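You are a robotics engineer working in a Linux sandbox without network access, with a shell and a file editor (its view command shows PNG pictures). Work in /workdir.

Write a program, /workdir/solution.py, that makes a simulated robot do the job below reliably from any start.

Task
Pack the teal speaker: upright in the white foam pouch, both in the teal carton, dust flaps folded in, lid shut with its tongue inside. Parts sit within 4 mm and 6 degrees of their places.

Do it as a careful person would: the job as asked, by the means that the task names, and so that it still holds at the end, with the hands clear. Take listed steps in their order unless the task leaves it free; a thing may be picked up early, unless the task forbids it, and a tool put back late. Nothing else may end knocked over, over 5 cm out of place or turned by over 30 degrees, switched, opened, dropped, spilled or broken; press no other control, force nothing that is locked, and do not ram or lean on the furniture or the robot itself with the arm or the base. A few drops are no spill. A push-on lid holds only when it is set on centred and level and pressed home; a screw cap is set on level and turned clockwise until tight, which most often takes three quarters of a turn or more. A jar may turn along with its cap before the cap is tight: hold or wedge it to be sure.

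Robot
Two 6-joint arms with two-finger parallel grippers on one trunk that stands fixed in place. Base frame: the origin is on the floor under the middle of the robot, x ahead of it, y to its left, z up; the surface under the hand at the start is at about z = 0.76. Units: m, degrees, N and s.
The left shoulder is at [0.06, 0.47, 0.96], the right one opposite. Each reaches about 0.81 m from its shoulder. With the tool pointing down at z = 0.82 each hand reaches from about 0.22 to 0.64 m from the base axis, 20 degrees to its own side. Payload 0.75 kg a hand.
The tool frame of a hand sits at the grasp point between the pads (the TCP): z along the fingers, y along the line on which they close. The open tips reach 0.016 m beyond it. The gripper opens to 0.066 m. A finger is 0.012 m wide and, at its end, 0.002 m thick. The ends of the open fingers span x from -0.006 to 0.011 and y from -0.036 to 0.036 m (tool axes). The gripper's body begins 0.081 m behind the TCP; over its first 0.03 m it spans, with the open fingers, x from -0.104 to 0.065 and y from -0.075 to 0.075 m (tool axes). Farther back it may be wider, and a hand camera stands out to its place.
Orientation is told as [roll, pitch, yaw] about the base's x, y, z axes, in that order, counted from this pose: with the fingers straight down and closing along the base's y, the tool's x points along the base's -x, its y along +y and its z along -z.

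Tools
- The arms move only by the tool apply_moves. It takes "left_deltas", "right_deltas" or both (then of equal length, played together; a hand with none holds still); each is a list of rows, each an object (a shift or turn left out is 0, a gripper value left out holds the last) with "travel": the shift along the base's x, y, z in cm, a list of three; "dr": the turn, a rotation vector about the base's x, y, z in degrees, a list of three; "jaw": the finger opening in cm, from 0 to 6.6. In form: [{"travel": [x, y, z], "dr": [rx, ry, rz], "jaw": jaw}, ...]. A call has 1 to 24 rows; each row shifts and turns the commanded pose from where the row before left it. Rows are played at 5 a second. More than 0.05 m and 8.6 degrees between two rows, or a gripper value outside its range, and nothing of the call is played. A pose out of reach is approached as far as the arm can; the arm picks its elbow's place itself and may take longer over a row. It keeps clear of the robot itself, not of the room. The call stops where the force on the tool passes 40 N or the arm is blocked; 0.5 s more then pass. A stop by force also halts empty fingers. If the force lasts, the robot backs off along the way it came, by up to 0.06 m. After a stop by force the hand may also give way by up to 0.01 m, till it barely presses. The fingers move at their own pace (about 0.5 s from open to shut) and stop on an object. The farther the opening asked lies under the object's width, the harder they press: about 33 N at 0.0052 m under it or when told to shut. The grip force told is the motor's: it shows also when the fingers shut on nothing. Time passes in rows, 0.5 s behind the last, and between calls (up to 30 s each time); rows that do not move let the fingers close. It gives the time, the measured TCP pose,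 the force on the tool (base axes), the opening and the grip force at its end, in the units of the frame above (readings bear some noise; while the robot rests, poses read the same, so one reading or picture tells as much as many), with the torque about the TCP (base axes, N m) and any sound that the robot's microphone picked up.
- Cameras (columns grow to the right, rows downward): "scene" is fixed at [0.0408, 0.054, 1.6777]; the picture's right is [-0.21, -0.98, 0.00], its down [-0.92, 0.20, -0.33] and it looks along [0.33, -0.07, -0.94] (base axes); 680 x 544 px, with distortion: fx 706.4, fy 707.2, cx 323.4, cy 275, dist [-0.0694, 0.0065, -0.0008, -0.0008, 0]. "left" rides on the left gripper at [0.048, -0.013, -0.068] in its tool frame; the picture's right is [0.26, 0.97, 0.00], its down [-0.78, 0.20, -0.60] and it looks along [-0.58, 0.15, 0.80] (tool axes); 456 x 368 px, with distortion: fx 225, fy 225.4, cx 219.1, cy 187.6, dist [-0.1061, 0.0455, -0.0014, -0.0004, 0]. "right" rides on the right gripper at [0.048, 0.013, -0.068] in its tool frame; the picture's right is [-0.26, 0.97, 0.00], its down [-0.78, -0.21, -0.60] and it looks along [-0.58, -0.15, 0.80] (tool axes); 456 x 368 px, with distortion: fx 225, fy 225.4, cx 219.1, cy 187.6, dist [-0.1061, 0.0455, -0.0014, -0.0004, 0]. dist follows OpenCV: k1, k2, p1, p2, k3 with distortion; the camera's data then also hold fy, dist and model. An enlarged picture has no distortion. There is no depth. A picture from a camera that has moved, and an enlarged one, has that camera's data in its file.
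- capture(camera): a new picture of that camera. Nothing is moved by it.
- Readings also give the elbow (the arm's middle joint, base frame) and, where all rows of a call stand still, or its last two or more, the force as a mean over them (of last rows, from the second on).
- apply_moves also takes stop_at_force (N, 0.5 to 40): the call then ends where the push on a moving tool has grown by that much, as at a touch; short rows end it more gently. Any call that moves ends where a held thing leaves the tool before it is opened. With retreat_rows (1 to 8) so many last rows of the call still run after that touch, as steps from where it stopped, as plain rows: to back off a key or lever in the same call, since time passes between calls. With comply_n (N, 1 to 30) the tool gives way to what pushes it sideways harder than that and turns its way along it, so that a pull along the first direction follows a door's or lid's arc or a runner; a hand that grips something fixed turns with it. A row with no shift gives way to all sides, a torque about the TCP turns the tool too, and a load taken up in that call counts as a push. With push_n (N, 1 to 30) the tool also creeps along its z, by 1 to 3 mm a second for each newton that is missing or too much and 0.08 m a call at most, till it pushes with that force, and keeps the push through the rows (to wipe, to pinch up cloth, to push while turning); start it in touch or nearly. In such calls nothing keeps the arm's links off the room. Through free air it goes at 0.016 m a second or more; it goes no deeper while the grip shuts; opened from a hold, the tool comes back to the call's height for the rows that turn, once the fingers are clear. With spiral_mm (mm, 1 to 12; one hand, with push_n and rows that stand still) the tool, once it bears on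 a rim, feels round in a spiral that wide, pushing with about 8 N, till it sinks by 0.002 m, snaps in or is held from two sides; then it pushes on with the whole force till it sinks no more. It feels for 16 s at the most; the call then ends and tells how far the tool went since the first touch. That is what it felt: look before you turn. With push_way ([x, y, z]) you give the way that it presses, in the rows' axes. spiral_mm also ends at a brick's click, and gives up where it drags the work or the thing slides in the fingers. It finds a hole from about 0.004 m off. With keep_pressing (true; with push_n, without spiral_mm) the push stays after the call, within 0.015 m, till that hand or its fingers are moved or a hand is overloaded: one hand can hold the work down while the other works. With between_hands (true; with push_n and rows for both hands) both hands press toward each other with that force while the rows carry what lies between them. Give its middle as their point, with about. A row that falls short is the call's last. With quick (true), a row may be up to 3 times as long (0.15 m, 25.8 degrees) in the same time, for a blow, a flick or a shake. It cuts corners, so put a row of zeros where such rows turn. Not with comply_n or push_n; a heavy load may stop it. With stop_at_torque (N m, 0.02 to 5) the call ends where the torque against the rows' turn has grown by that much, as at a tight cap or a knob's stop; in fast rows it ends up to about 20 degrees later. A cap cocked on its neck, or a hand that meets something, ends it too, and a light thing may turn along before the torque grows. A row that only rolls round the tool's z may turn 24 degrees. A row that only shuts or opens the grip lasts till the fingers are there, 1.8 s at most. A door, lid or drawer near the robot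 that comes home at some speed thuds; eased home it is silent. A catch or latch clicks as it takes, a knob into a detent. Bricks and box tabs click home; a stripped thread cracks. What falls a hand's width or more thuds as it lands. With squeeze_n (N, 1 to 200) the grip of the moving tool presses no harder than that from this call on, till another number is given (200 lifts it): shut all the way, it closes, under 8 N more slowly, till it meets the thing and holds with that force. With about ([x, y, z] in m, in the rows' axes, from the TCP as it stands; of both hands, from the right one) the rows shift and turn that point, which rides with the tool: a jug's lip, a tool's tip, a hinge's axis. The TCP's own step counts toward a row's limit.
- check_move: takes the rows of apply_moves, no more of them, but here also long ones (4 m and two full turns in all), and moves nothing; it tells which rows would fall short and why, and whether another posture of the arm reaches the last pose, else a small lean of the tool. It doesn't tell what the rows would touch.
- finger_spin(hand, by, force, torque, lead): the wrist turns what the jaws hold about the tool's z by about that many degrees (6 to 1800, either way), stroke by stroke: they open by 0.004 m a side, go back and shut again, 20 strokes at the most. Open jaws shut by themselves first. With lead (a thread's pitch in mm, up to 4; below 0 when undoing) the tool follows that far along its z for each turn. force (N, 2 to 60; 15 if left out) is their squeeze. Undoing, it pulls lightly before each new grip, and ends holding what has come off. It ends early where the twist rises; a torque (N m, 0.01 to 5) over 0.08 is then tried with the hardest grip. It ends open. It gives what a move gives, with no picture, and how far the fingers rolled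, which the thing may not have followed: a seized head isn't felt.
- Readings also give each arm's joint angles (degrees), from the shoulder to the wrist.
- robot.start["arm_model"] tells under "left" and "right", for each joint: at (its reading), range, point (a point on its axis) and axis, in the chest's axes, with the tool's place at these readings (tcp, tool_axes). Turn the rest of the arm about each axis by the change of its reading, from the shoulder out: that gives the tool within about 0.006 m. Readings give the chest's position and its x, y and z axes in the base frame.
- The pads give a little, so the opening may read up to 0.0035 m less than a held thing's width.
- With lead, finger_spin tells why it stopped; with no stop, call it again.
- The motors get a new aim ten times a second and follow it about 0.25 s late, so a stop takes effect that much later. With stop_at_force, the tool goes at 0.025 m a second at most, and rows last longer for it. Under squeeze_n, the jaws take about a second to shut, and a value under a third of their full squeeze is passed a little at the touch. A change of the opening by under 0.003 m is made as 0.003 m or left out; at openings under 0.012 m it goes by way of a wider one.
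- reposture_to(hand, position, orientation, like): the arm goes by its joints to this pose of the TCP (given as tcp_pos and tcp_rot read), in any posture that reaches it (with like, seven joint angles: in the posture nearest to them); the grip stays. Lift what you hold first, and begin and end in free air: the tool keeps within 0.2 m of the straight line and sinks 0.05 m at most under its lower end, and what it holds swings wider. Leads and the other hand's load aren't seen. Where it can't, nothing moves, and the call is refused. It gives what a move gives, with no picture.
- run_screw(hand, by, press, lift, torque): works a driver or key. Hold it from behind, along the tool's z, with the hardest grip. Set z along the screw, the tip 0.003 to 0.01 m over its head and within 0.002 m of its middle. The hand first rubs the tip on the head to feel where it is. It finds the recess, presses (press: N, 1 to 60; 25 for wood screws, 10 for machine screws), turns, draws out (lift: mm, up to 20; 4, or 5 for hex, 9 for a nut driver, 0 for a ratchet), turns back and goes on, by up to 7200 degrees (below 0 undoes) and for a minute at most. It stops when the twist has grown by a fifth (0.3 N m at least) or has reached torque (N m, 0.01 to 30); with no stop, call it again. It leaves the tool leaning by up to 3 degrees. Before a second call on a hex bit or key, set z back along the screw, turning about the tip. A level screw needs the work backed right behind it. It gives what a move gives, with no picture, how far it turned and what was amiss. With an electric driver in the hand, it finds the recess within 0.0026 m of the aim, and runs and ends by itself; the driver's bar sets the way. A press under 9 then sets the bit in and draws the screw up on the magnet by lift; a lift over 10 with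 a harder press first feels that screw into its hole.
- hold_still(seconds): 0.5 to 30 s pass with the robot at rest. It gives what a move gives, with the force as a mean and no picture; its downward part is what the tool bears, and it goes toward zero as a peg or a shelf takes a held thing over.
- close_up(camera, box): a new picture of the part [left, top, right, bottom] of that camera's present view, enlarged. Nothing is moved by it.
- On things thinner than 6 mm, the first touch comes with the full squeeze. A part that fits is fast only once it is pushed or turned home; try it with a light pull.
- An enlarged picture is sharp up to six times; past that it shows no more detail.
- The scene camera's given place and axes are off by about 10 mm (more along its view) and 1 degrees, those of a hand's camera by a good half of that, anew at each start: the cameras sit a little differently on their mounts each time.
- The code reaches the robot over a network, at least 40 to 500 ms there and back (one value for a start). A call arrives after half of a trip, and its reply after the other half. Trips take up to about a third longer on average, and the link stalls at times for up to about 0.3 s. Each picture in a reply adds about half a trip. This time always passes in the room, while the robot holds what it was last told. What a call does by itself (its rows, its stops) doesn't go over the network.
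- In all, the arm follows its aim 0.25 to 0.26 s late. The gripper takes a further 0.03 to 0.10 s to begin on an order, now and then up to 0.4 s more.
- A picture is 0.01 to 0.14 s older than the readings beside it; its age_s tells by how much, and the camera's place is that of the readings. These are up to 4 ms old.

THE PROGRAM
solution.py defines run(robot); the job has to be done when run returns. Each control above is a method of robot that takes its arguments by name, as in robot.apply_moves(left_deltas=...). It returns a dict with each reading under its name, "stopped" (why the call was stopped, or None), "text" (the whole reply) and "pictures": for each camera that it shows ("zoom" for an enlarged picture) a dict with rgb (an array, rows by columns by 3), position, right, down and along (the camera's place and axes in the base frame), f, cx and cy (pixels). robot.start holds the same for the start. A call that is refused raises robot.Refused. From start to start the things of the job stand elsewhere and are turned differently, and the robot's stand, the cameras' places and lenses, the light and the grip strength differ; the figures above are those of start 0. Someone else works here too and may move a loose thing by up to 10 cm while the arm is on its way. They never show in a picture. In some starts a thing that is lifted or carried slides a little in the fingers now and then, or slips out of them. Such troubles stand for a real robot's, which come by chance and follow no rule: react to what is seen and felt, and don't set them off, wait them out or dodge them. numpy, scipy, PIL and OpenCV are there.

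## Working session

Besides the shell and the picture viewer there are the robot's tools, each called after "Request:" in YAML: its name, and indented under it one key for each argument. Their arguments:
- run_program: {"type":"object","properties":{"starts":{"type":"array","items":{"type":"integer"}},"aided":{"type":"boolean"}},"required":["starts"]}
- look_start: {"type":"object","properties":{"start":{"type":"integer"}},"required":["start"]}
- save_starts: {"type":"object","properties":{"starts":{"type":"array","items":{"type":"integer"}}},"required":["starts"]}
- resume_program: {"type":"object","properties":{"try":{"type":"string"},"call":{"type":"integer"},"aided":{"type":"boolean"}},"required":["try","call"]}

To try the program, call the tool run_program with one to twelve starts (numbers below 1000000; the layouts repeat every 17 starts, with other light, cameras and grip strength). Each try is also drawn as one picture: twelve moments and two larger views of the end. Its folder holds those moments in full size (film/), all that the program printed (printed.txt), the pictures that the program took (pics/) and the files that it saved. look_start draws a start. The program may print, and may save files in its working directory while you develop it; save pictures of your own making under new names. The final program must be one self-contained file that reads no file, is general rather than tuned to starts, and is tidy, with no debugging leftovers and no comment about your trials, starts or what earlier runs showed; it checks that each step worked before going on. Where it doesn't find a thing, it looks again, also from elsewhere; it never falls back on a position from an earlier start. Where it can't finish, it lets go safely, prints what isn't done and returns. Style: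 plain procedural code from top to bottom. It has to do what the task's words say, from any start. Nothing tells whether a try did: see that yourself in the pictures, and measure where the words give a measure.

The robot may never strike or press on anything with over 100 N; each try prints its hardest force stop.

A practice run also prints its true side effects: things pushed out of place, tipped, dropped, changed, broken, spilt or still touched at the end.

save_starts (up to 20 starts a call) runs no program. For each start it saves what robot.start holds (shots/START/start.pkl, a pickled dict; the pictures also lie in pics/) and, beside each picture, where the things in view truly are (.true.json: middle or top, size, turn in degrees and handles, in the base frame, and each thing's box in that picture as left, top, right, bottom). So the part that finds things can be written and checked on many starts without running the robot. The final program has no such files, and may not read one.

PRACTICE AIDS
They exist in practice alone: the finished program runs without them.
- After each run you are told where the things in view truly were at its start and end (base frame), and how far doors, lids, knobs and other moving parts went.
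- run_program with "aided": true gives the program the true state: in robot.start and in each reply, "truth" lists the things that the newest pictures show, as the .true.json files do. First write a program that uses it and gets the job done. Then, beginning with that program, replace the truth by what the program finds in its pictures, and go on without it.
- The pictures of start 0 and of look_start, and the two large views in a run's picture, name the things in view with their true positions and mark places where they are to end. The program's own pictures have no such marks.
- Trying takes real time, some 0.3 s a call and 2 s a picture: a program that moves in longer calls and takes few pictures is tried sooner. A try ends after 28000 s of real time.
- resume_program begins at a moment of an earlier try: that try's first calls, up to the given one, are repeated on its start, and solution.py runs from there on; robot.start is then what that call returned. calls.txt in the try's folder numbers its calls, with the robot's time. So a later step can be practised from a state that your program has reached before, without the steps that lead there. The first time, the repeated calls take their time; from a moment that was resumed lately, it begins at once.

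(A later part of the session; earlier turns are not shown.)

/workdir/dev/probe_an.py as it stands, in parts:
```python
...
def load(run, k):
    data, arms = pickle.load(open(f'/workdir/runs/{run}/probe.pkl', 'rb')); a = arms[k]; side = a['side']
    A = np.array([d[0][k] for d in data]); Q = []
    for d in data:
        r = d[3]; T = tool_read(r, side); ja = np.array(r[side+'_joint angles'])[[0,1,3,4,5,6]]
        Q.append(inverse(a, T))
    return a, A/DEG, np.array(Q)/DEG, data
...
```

```bash
cd /workdir; ls runs/030_start5 runs/030_start5/film; ls shots | head -30; cat runs/012_start5/dbg.txt | cut -c1-230
```

```text
runs/030_start5:
calls.txt
ck_300.pkl
dbg.txt
film
film.png
pics
printed.txt
solution.py

runs/030_start5/film:
00_408s.png
01_408s.png
02_431s.png
03_431s.png
04_454s.png
05_454s.png
06_478s.png
07_478s.png
08_515s.png
09_515s.png
10_516s.png
11_516s.png
0
1
10
11
12
13
14
15
16
2
3
4
5
6
7
8
9
[4] scene speaker q0.36 [342. -45.  95.]
[5] scene pouch q1.00 [ 476. -153.   88.]
[6] scene carton q0.85 [393. 141.  31.]
[7] fingers r q0.98 [  1.27   0.89 -12.09   0.02  -0.05   0.04]
[9] fingers r q0.79 [-0.59 -0.2  -5.33 -0.   -0.01 -0.  ]
[10] look r pouch fit 7 q1.00 change [ 4.7 -2.3 -0.3  1.1] tilt [-0. -0.] vs truth [-2.7  0.6 -0.3]
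[12] fingers r q0.95 [  1.22   0.92 -12.11   0.03   0.     0.12]
[13] look r pouch fit 9 q1.00 change [-0.  -1.3  0.2  0. ] tilt [0.1 0. ] vs truth [-1.4  0.6 -0.1]
[15] look r pouch fit 10 q1.00 change [-1.1  1.5  0.3 -0.7] tilt [-0.4 -0.1] vs truth [-2.9 -0.5  0.2]
[17] look r pouch fit 11 q0.99 change [ 0.3  0.1 -0.2  0. ] tilt [-0.2 -0.3] vs truth [-3.  -0.2  0. ]
[19] look r pouch fit 12 q1.00 change [-0.1 -0.2  0.2 -0. ] tilt [ 0.2 -0.1] vs truth [-2.8 -0.3  0.2]
[19] == move pouch right pitch 0 [446. -82. 120.] t=37.4 real=116
[21] look r pouch fit 13 q1.00 change [-0.3  0.  -0.1  0. ] tilt [-0.1 -0.2] vs truth [-2.8 -0.6  0.1]
[23] look r pouch fit 14 q1.00 change [ 0.2 -0.4 -0.5 -0. ] tilt [ 0.1 -0.2] vs truth [-2.4 -0.4 -0.4]
[25]   settle [-1.4 -0.4 -0.7] [-0.5 -0.6 -1.9] turn [ 0.5  0.  -0. ]
[26]   lower [1.6 1.1 1.2]
[28]   settle [1.6 1.1 2.2] [-1.6  0.1 -0.5] [-0.6 -0.6 -1.4] turn [-0.   0.2  0.1]
[29]   jaw 0 {'squeeze_n': 3} 0.0574 2.2
[30] hold fit 14 q1.00 gap 0.0568 change [ 0.  0.  0.  0. -0.  0.] tips [-1.5 -0.2 78.1] pou [480, -151, 828] -92.0 t0 spe [348, -42, 808] 95.0 t0
[31] hold fit 14 q1.00 gap 0.0568 change [ 0.  0.  0.  0. -0.  0.] tips [-1.5 -0.2 78.1] pou [449, -82, 825] -61.0 t0 spe [348, -42, 808] 95.0 t0
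[32]   lower [4.  3.4 2.6]
[33]   jaw 0 {'squeeze_n': 3} 0.0568 1.2
[34]   jaw 0.066 {} 0.0661 0.0
[37] look r pouch fit 15 q0.98 change [-0.4 -0.3 -0.   0.2] tilt [ 0.2 -0.2] vs truth [-2.1 -0.6 -0. ]
[37] checkpoint 37 car [398, 143, 819] 32.0 t0 f+ 132.0 f- 132.0 lid 140.1 pou [453, -78, 805] -61.0 t0 spe [348, -42, 808] 95.0 t0 tongue 100.0 t=69.3 real=211
[37] == move speaker right pitch 0 pouch t=69.3 real=214
[40] look r speaker fit 16 q0.95 change [-1.5 -0.3 -1.5  0.4] tilt [ 0. -0.] vs truth [-3.5 -0.8 -1.5]
[42] look r speaker fit 17 q0.87 change [-0.9  0.1 -0.7 -0. ] tilt [0. 0.] vs truth [-3.5 -1.8 -2.2]
[44]   settle [-1.2 -0.   1.1] [0.2 0.4 0.5] turn [-0.1  0.3  0.2]
[45]   lower [-0.  -0.2  0.2]
[45]   settle [-0.  -0.2  1.2] turn [-0.1  0.4  0.2]
[46]   jaw 0 {'squeeze_n': 25} 0.0518 23.1
[48] hold fit 18 q0.94 gap 0.0518 change [-0.5  0.   0.1  0.6  0.1 -0. ] tips [ 0.1 -1.  72.8] pou [453, -78, 805] -61.0 t0 spe [344, -47, 829] 95.0 t1
[51] look r pouch fit 19 q1.00 change [ 1.3  0.5 -0.2  0.1] tilt [-0. -0.] vs truth [-3.2  0.3 -0.2]
[53] hold fit 20 q0.98 gap 0.0515 change [ 0.3 -0.1 -2.3  0.9 -0.1  0. ] tips [-0.2 -1.  75.1] pou [453, -78, 805] -61.0 t0 spe [453, -78, 908] -61.0 t2
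[60]   settle [ 2.4  2.2 -0.3] [-1.7 -1.5  3.4] [2.  3.2 1.2] [-1.4 -1.3 -4.5] [ 0.  -2.5 -3.1] [ 0.2  2.2 -3.7] [-1.4 -2.  -4. ] turn [-0.5  0.   0.1]
[62] FAIL lower the right hand met something on its way down fit 20 0.9814814814814815
[62] FAIL carry_next the right hand met something on its way down fit 20 0.9814814814814815
[66] scene pouch q1.00 [447. -82. 119.]
[67] scene carton q0.91 [393. 140.  31.]
[67] == move speaker right pitch 2 pouch t=128.4 real=427
[69] look r pouch fit 24 q1.00 change [ 0.4  0.6 -0.4  0.7] tilt [-0. -0.] vs truth [-3.8  0.  -0.4]
[71] hold fit 25 q0.98 gap 0.0515 change [-0.  -0.2 -6.9  0.6  0.6 -0.1] tips [-0.2 -0.8 82. ] pou [453, -78, 805] -61.0 t0 spe [455, -71, 919] -61.0 t1
[76]   settle [ 1.9  3.1 -3.1] [-1.4 -2.7 -0.3] [1.8 2.2 0. ] [-0.9  0.   0.5] [ 0.3 -0.1  1.9] turn [0.1 0.1 0.2]
[77]   lower [ 1.5  0.8 -1.6]
[78]   lower [-0.3 -2.2  3.2]
[84]   settle [-0.3 -2.2  8.2] [-3.5 -3.  -0.4] [ 1.1  0.  -1.5] [ 1.2  0.3 -2.3] [-1.7  0.1 -1.7] [ 1.1  0.6 -2.1] [ 1.9  0.6 -2.2] turn [ 0.2  0.1 -0. ]
[85]   jaw 0 {'squeeze_n': 3} 0.0521 2.6
[86]   jaw 0.055999999999999994 {} 0.0563 0.1
[89] look r pouch fit 26 q0.78 change [-1.3  4.8  0.2 -0.5] tilt [-0.1 -0.2] vs truth [-2.3 -0.5 -0.3]
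[89] checkpoint 89 car [398, 143, 819] 32.0 t0 f+ 132.0 f- 132.0 lid 140.1 pou [448, -81, 805] -61.0 t0 spe [446, -82, 812] -61.0 t0 tongue 100.0 t=168.2 real=540
[89] == move pouch left pitch 20 carton t=168.2 real=540
[91] fingers l q0.86 [ 1.63  2.7  -5.63 -0.05 -0.01  0.15]
[93] fingers l q0.96 [ 1.75  2.63 -5.13 -0.07 -0.02  0.17]
[94] look l carton fit 30 q0.92 change [-3.7 -1.5 -0.8  1.2] tilt [-0.1  0. ] vs truth [-5.2 -2.1 -0.8]
[96] fingers l q0.98 [ 1.6   2.68 -5.42 -0.05 -0.02  0.16]
[97] look l carton fit 32 q0.93 change [-4.3  1.4  0.3 -1.2] tilt [-0.3 -0.1] vs truth [-9.6 -3.2 -0.4]
[99] look l carton fit 33 q0.80 change [-0.2  2.2  0.7 -0.1] tilt [-0.1  0.1] vs truth [-10.9  -1.5   0.2]
[101] look l carton fit 34 q0.97 change [-0.4 -1.1  0.5 -0.2] tilt [ 0.8 -0.2] vs truth [-10.7  -2.6   0.7]
[103] look l carton fit 35 q0.88 change [ 0.2 -0.3 -1.2  0.1] tilt [0.  0.1] vs truth [-10.4  -2.7  -0.5]
[105] look l pouch fit 36 q0.79 change [ 0.   9.8  1.7 -1.1] tilt [ 0.7 -1.3] vs truth [-10.9  -5.3   1.4]
[107] look l pouch fit 37 q0.68 change [-1.3  0.9 -0.1 -0.3] tilt [ 0.4 -1.7] vs truth [-11.   -6.8   1.3]
[109]   settle [ 1.3 -0.8  1.6] [-0.5  0.4 -2.5] turn [ 0.6  0.  -0.2]
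[111] FAIL lower the left hand met something on its way down fit 37 0.6789473684210526
[111] FAIL carry_next the left hand met something on its way down fit 37 0.6789473684210526
[114] scene pouch q0.58 [443. -85. 119.]
[115] scene carton q0.88 [393. 140.  31.]
[117] look r pouch fit 41 q0.74 change [-0.1  0.5 -0.4  0.7] tilt [0.  0.2] vs truth [-2.6 -0.7 -0.4]
[117] == move pouch left pitch 20 carton t=228.7 real=697
[120] look l pouch fit 42 q0.83 change [-0.6 10.5  1.  -1.2] tilt [ 0.1 -1.1] vs truth [-11.6  -6.4   0.6]
[122] look l pouch fit 43 q0.68 change [-0.4 -0.1  0.2 -0.3] tilt [ 0.5 -1.4] vs truth [-11.3  -6.7   0.8]
[129]   settle [-2.1  2.  -1.5] [ 0.9 -2.6 -0.2] [ -1.6   3.  -12.2] [-0.9  1.9 -1.2] [ 2.  -1.9 12.3] [ 1.5 -0.5  1.8] [-2.7  2.  -7.3] turn [ 0.5  0.7 -0.1]
[130]   lower [ 0.9 -1.3  4.7]
[132]   settle [ 0.9 -1.3  5.7] [ 2.4 -1.1  2. ] [-0.9 -0.5  1.3] turn [ 0.2 -0.3 -0.1]
[133]   jaw 0 {'squeeze_n': 25} 0.0566 22.6
[135] hold fit 44 q0.48 gap 0.0566 change [-0.3 -0.3  0.2 -0.1 -0.7 -0.3] tips [ 0.9  2.2 82.4] pou [443, -79, 825] -61.0 t1 spe [443, -79, 832] -61.0 t1
[138] look l carton fit 45 q0.85 change [-11.1   0.8  -0.9  -0.7] tilt [0. 0.] vs truth [-13.1  -4.3  -0.9]
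[140] hold fit 46 q0.55 gap 0.0566 change [ 0.8  0.   1.7 -0.2  2.3  0.7] tips [ 0.1  2.2 80.7] pou [394, 144, 930] 33.0 t2 spe [394, 143, 937] 33.0 t2
[144]   settle [ 1.4 -4.4  2.8] [0.4 0.7 1.9] [-0.2 -1.9  2.1] [ 0.1  0.  -2.1] turn [-0.1 -0.1  0.3]
[145]   lower [ 0.1 -0.   0.4]
[146]   lower [-0.4  1.6  1.3]
[150]   settle [-0.4  1.6  6.3] [ 0.2  0.8 -0.6] [-1.3  0.9 -2.6] [ 1.4  1.3 -2. ] [-0.2  0.5 -2.7] turn [ 0.2  0.3 -0.3]
[151]   jaw 0 {'squeeze_n': 3} 0.0574 3.9
[152]   jaw 0.066 {} 0.0619 0.2
[154]   ! apply_moves None heard: thud
[156] look l carton fit 48 q0.68 change [-29.5  23.8  -0.5  -6.3] tilt [-0.1 -0.5] vs truth [-10.6  -4.   -1.5]
[156] checkpoint 156 car [358, 148, 819] 25.0 t0 f+ 133.1 f- 133.0 lid 152.2 pou [355, 147, 809] 23.0 t0 spe [353, 148, 816] 21.0 t0 tongue 100.4 t=290.0 real=926
[159]   settle [ 0.9 -1.6  0.3] [-0.5 -2.   1.4] [-1.7  1.   1.5] turn [-0.2  0.3 -0.1]
[161] fold 0 [2.1 0.  0. ] car [358, 148, 819] 25.0 t0 f+ 96.7 f- 133.0 lid 152.3 pou [355, 147, 809] 23.0 t0 spe [353, 148, 816] 21.0 t0 tongue 100.4
[163] fold 0 [ 2.1 -2.6 -2. ] car [358, 148, 819] 25.0 t0 f+ 30.1 f- 133.0 lid 152.3 pou [355, 147, 809] 23.0 t0 spe [353, 148, 816] 21.0 t0 tongue 100.4
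[164]   ! apply_moves None heard: thud
[165] fold 0 [ 2.7 -2.9 11.1] car [358, 147, 819] 25.0 t1 f+ -0.0 f- 133.0 lid 152.4 pou [355, 147, 810] 23.0 t1 spe [354, 147, 817] 21.0 t1 tongue 100.4
[167] up car [358, 148, 819] 25.0 t0 f+ 39.8 f- 133.0 lid 152.4 pou [355, 147, 809] 23.0 t0 spe [354, 148, 816] 21.0 t0 tongue 100.4
[167] checkpoint 167 car [358, 148, 819] 25.0 t0 f+ 39.8 f- 133.0 lid 152.4 pou [355, 147, 809] 23.0 t0 spe [354, 148, 816] 21.0 t0 tongue 100.4 t=310.2 real=996
[168]   settle [ 0.7 -2.4  1. ] turn [ 0.  -0.5 -0.1]
[170] fold 1 [-1.5  2.6 -0.3] car [358, 148, 819] 25.0 t0 f+ 39.9 f- 92.8 lid 152.4 pou [355, 147, 809] 23.0 t0 spe [354, 148, 816] 21.0 t0 tongue 100.4
[172] fold 1 [-4.1 -1.2 -1.6] car [365, 149, 819] 26.0 t0 f+ 30.3 f- 50.6 lid 152.5 pou [362, 148, 809] 24.0 t0 spe [360, 148, 816] 23.0 t0 tongue 100.4
[173]   ! apply_moves None heard: thud
[174] fold 1 [-1.1 -2.7 11. ] car [375, 152, 819] 26.0 t0 f+ 10.0 f- -0.0 lid 152.5 pou [373, 151, 809] 24.0 t0 spe [370, 151, 816] 23.0 t0 tongue 100.4
[176] up car [375, 152, 819] 26.0 t0 f+ 39.7 f- 39.8 lid 152.6 pou [373, 151, 809] 24.0 t0 spe [371, 152, 816] 23.0 t0 tongue 100.5
[176] checkpoint 176 car [375, 152, 819] 26.0 t0 f+ 39.7 f- 39.8 lid 152.6 pou [373, 151, 809] 24.0 t0 spe [371, 152, 816] 23.0 t0 tongue 100.5 t=325.1 real=1053
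[178]   settle [ 1.1 -2.6 -1.2] [-2.8  0.4 -2. ] turn [-0.1  0.2  0.2]
[180] fold 2 [ 3.2 -3.3  8.7] car [371, 163, 819] 26.0 t0 f+ 40.1 f- 40.2 lid 123.5 pou [369, 162, 809] 23.0 t0 spe [367, 161, 816] 22.0 t0 tongue 110.0
[182] fold 2 [ 4.  -5.2 18. ] car [373, 161, 820] 26.0 t2 f+ 39.5 f- 39.5 lid 77.7 pou [370, 161, 810] 23.0 t2 spe [369, 159, 817] 22.0 t2 tongue 110.0
[183]   ! apply_moves stopped in row 10 (left hand): the force on the tool passed its limit at 44 N (the readings are from after the stop); the commanded pose is now the measured one stops so far: 1, the hardest at 44 N | stopped 
[183] FAIL drive the left arm was stopped: stopped in row 10 (left hand): the force on the tool passed its limit at 44 N (the readings are from after the stop); the commanded pose is now the measured one fit 49 0.4899328859060403
```

View /workdir/runs/030_start5/film.png

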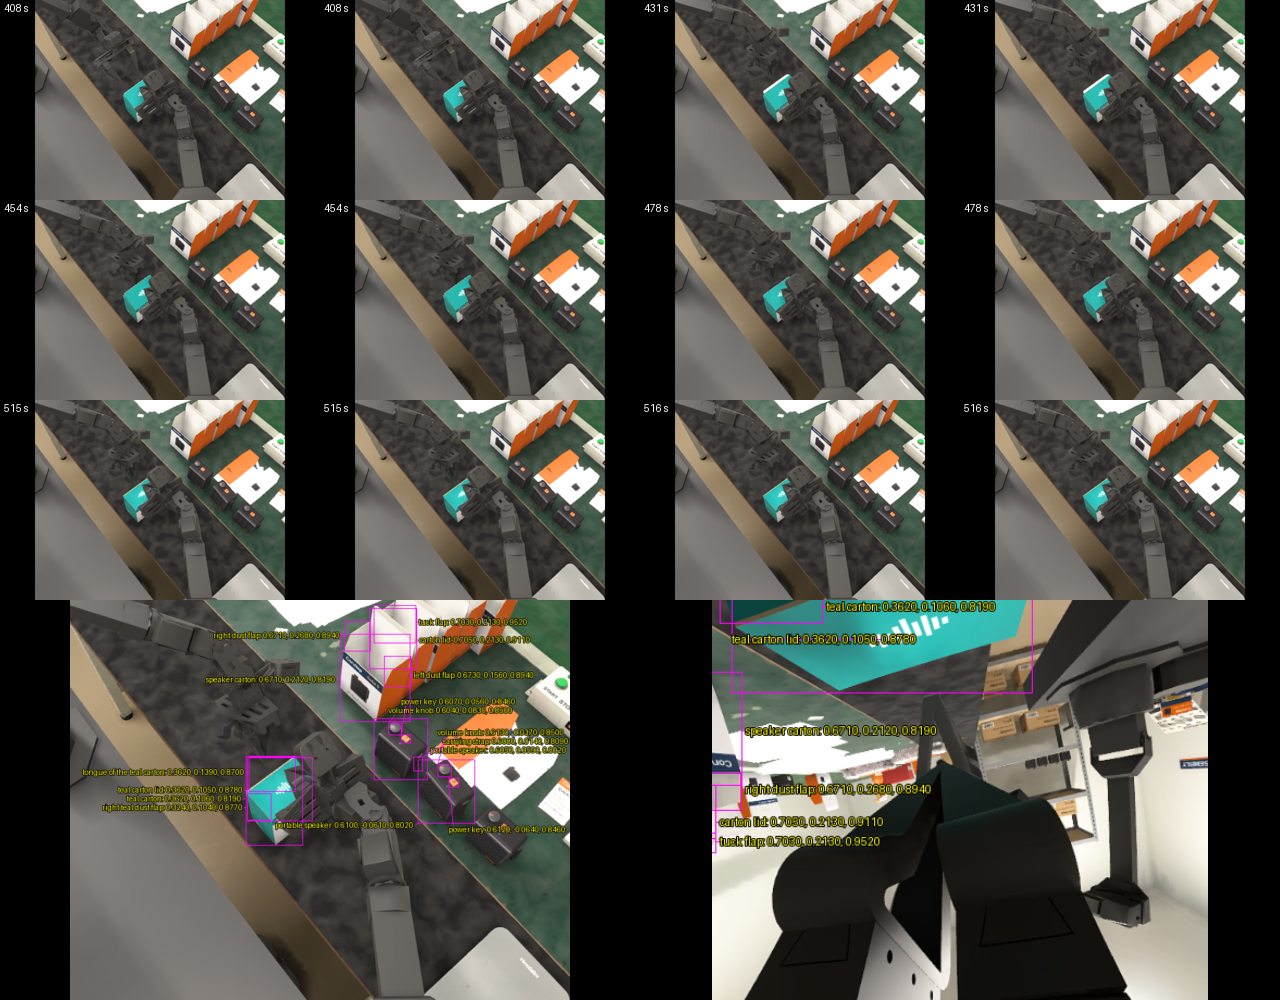

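View /workdir/start0/pics/000_scene.png

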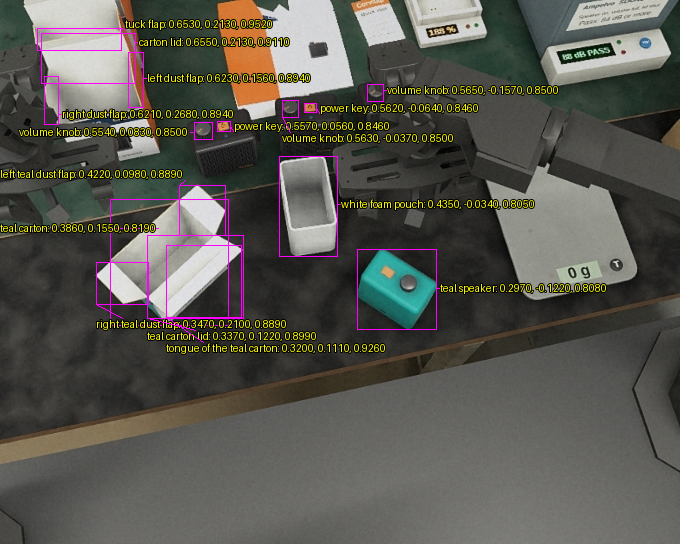

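```bash
cd /workdir; ls runs/030_start5/pics | head -100 | tr '\n' ' '; ls runs/020_start5/ runs/020_start5/pics | tr '\n' ' '; cat dev/mont.py; cat dev/plan_test.py; python3 - <<'E'
import json
for i in range(17):
    t={x['name']:x for x in json.load(open(f'/workdir/shots/{i}/pics/000_scene.true.json'))['things']}
    print(i,[(n.split()[-1],[round(v*1000) for v in t[n]['centre'][:2]],t[n]['yaw']) for n in('teal carton','white foam pouch','teal speaker')], [n for n in t if 'carton' not in n and 'flap' not in n and n not in('white foam pouch','teal speaker')] if i<2 else '')
E
```

```text
257_left.json 257_left.png 259_left.json 259_left.png 261_left.json 261_left.png 263_left.json 263_left.png 265_left.json 265_left.png 267_left.json 267_left.png 269_left.json 269_left.png 271_left.json 271_left.png 274_left.json 274_left.png 278_left.json 278_left.png 279_left.json 279_left.png 281_left.json 281_left.png 283_left.json 283_left.png 285_left.json 285_left.png 287_left.json 287_left.png 289_left.json 289_left.png 291_left.json 291_left.png 293_left.json 293_left.png 295_left.json 295_left.png 297_left.json 297_left.png 299_left.json 299_left.png 302_left.json 302_left.png 304_left.json 304_left.png 306_left.json 306_left.png 308_left.json 308_left.png 310_left.json 310_left.png 312_left.json 312_left.png 314_left.json 314_left.png 316_left.json 316_left.png 318_left.json 318_left.png 320_left.json 320_left.png 322_left.json 322_left.png 324_left.json 324_left.png 327_left.json 327_left.png 329_left.json 329_left.png 331_left.json 331_left.png 333_left.json 333_left.png 335_left.json 335_left.png 337_left.json 337_left.png 339_left.json 339_left.png 341_left.json 341_left.png 343_left.json 343_left.png 346_left.json 346_left.png runs/020_start5/: calls.txt ck_215.pkl ck_268.pkl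 dbg.txt film film.png fit_000.jpg fit_001.jpg fit_002.jpg fit_003.jpg fit_004.jpg pics poses.pkl printed.txt solution.py  runs/020_start5/pics: 190_zoom.json 190_zoom.png 192_zoom.json 192_zoom.png 203_zoom.json 203_zoom.png 208_left.json 208_left.png 211_left.json 211_left.png 213_left.json 213_left.png 215_left.json 215_left.png 217_left.json 217_left.png 231_left.json 231_left.png 234_left.json 234_left.png 236_left.json 236_left.png 240_zoom.json 240_zoom.png 241_zoom.json 241_zoom.png 243_zoom.json 243_zoom.png 247_left.json 247_left.png 251_left.json 251_left.png 253_left.json 253_left.png 255_left.json 255_left.png 261_left.json 261_left.png 263_left.json 263_left.png 265_left.json 265_left.png 267_left.json 267_left.png 270_left.json 270_left.png 272_left.json 272_left.png 274_left.json 274_left.png 276_left.json 276_left.png 278_left.json 278_left.png 280_left.json 280_left.png 282_left.json 282_left.png 284_left.json 284_left.png 286_left.json 286_left.png 288_left.json 288_left.png 290_left.json 290_left.png 292_left.json 292_left.png 294_left.json 294_left.png 297_left.json 297_left.png 299_left.json 299_left.png 301_left.json 301_left.png 303_left.json 303_left.png 305_left.json 305_left.png 308_left.json 308_left.png 311_left.json 311_left.png import sys
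from PIL import Image
def mont(files, out, cols=3, w=None):
    ims=[Image.open(f).convert('RGB') if isinstance(f,str) else Image.fromarray(f) for f in files]
    if w: ims=[im.resize((w,int(im.size[1]*w/im.size[0])),Image.LANCZOS) for im in ims]
    W=max(i.size[0] for i in ims); H=max(i.size[1] for i in ims)
    rows=(len(ims)+cols-1)//cols
    M=Image.new('RGB',(W*cols,H*rows))
    for j,im in enumerate(ims): M.paste(im,((j%cols)*W,(j//cols)*H))
    M.save(out)
if __name__=='__main__':
    mont(sys.argv[4:],sys.argv[1],int(sys.argv[2]),int(sys.argv[3]) or None)
import sys, json, pickle, time; sys.path.insert(0,'/workdir')
from main import *
class R: start = pickle.load(open('/workdir/shots/3/start.pkl','rb'))
arms = [new_arm(R, s) for s in ('left','right')]
N = {'teal carton': 'carton', 'white foam pouch': 'pouch', 'teal speaker': 'speaker'}
def layout(s):
    things = new_things()
    for t in json.load(open(f'/workdir/shots/{s}/pics/000_scene.true.json'))['things']:
        if t['name'] in N: things[N[t['name']]]['pose'] = frame(rz(t['yaw']*DEG), [*t['centre'][:2], TABLE])
    return things
def play(things, area):
    o = ''; t0 = time.time()
    for k in range(6):
        if not transfers(things): break
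        try: name, arm, hold, goal = next_move(arms, things, area)
        except Trouble as e: o += ' FAIL ' + str(e); break
        pitch = tilt_of(frame(DOWN) @ hold)/DEG
        if isinstance(goal, str):
            o += f" | {name[:3]}>{goal[:3]} {arm['side'][0]} p{pitch:.0f} c{way_into(arms, things, name, goal)[0]:.1f}"; del things[name]
        else:
            o += f" | {name[:3]}>({goal[0,3]:.2f},{goal[1,3]:+.2f},{yaw_of(goal)/DEG:.0f}) {arm['side'][0]} p{pitch:.0f}"; things[name]['pose'] = goal
    else: o += ' LOOP'
    return o + f' [{time.time()-t0:.1f}s]'
if __name__ == '__main__':
    for s in range(17):
        area = work_area(pickle.load(open(f'/workdir/shots/{s}/start.pkl','rb'))['pictures']['scene'], layout(s))
        print(s, np.round(area,2).ravel(), play(layout(s), area))
0 [('carton', [386, 155], -56.0), ('pouch', [435, -34], 177.0), ('speaker', [297, -122], 43.0)] ['volume knob', 'power key']
1 [('carton', [460, 149], -169.0), ('pouch', [416, -30], 156.0), ('speaker', [420, -175], -88.0)] ['volume knob', 'power key', 'carrying strap', 'portable speaker', 'check scale', 'check scale tare button']
2 [('carton', [350, -5], 48.0), ('pouch', [447, -164], 30.0), ('speaker', [473, 44], -103.0)] 
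3 [('carton', [371, 135], 3.0), ('pouch', [440, -200], 123.0), ('speaker', [320, -77], 30.0)] 
4 [('carton', [448, 146], 41.0), ('pouch', [443, -40], 119.0), ('speaker', [398, -178], 163.0)] 
5 [('carton', [398, 143], 32.0), ('pouch', [481, -149], -92.0), ('speaker', [348, -42], 95.0)] 
6 [('carton', [413, 133], 36.0), ('pouch', [498, -176], 42.0), ('speaker', [349, -92], -30.0)] 
7 [('carton', [346, 106], -17.0), ('pouch', [450, -15], 85.0), ('speaker', [278, -84], 126.0)] 
8 [('carton', [420, 173], -47.0), ('pouch', [443, -155], -137.0), ('speaker', [395, -16], -81.0)] 
9 [('carton', [438, 75], 129.0), ('pouch', [405, -138], 91.0), ('speaker', [296, -77], -166.0)] 
10 [('carton', [384, 160], 148.0), ('pouch', [464, -63], -117.0), ('speaker', [340, -131], -51.0)] 
11 [('carton', [426, 90], -166.0), ('pouch', [447, -29], 14.0), ('speaker', [293, -138], 122.0)] 
12 [('carton', [428, 175], 22.0), ('pouch', [323, 24], -114.0), ('speaker', [308, -187], 155.0)] 
13 [('carton', [477, 134], 161.0), ('pouch', [449, -34], 101.0), ('speaker', [426, -157], -71.0)] 
14 [('carton', [411, 157], 137.0), ('pouch', [357, -178], -40.0), ('speaker', [408, 31], -144.0)] 
15 [('carton', [471, 104], -85.0), ('pouch', [407, -79], 153.0), ('speaker', [516, -52], 100.0)] 
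16 [('carton', [432, 155], 1.0), ('pouch', [397, 20], -67.0), ('speaker', [314, -168], -16.0)] 
```

```bash
cd /workdir; P=runs/030_start5/pics; Q=runs/020_start5/pics; python3 dev/mont.py /tmp/m.png 3 0 $P/274_left.png $P/278_left.png $P/299_left.png $P/322_left.png $P/346_left.png $Q/247_left.png $Q/253_left.png $Q/255_left.png $Q/208_left.png; python3 dev/mont.py /tmp/m2.png 3 456 runs/020_start5/fit_00[01234].jpg
```

```text
(no output)
```

View /tmp/m.png

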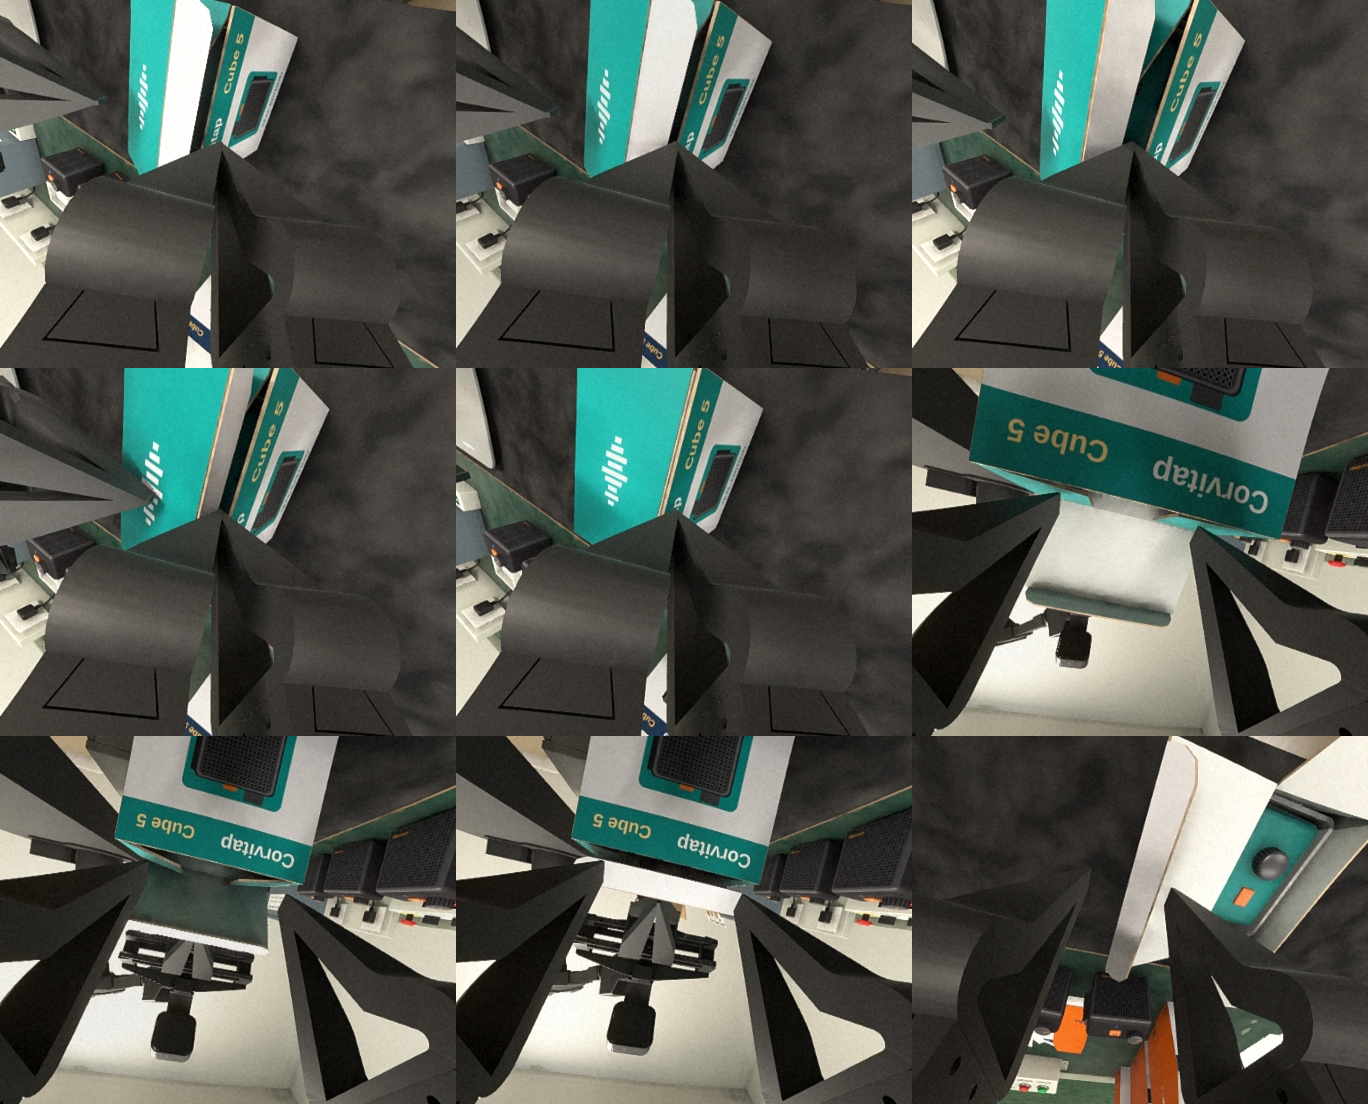

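View /tmp/m2.png

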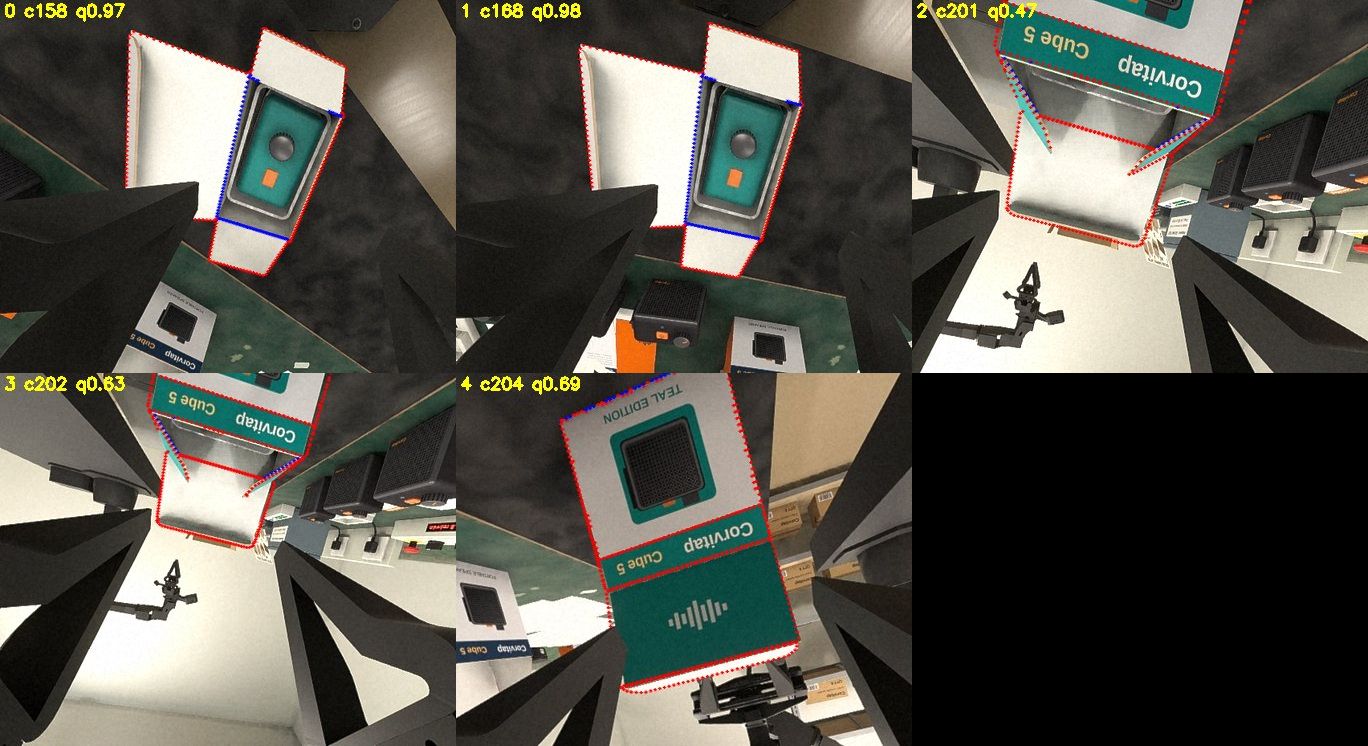

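```bash
cd /workdir; R=runs/012_start5; python3 dev/mont.py /tmp/m.png 4 340 $R/fit_0{26,27,36,37,42,43,44,45,46,48,49,25}.jpg; ls $R/pics | grep png | tr '\n' ' '; cat $R/pics/$(ls $R/pics | grep json | tail -1) | head -40 | tr -d ' \n'; echo; head -5 $R/calls.txt; grep -n "close_up" $R/calls.txt | tail -22 | cut -c1-100
```

```text
000_left.png 000_right.png 000_scene.png 004_scene.png 005_zoom.png 006_zoom.png 007_zoom.png 009_zoom.png 011_zoom.png 012_zoom.png 015_zoom.png 017_zoom.png 019_zoom.png 023_zoom.png 025_zoom.png 028_zoom.png 030_zoom.png 048_zoom.png 052_zoom.png 055_zoom.png 063_zoom.png 067_zoom.png 070_zoom.png 084_scene.png 085_zoom.png 086_zoom.png 089_zoom.png 091_zoom.png 112_zoom.png 115_zoom.png 117_zoom.png 118_zoom.png 121_zoom.png 122_zoom.png 124_zoom.png 127_zoom.png 129_zoom.png 131_zoom.png 134_zoom.png 141_scene.png 142_zoom.png 143_zoom.png 145_zoom.png 149_zoom.png 151_zoom.png 165_zoom.png 169_zoom.png 171_zoom.png 187_zoom.png 188_zoom.png 194_left.png 196_left.png 198_left.png 200_left.png 204_left.png 206_left.png 208_left.png 210_left.png 215_left.png 217_left.png {"position":[0.3104,0.1383,1.0203],"right":[-0.6555,0.7528,-0.0592],"down":[0.5783,0.551,0.6016],"along":[0.4856,0.3602,-0.7966],"f":225.0,"cx":219.1,"cy":187.6,"fy":225.4,"dist":[-0.1061,0.0455,-0.0014,-0.0004,0],"model":"radial","age_s":0.038}
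1 2.5 s apply_moves
2 5.8 s apply_moves
3 6.2 s capture
4 7.0 s close_up
5 8.2 s close_up
71:71 144.0 s close_up
89:89 168.6 s close_up
91:91 174.6 s close_up
93:93 178.5 s close_up
94:94 179.5 s close_up
96:96 185.0 s close_up
97:97 185.8 s close_up
99:99 189.8 s close_up
101:101 196.5 s close_up
103:103 201.1 s close_up
105:105 204.3 s close_up
107:107 207.0 s close_up
114:114 221.1 s close_up
115:115 224.7 s close_up
117:117 229.1 s close_up
120:120 238.1 s close_up
122:122 240.7 s close_up
135:135 257.1 s close_up
138:138 266.0 s close_up
140:140 269.1 s close_up
155:155 290.4 s close_up
156:156 291.1 s close_up
```

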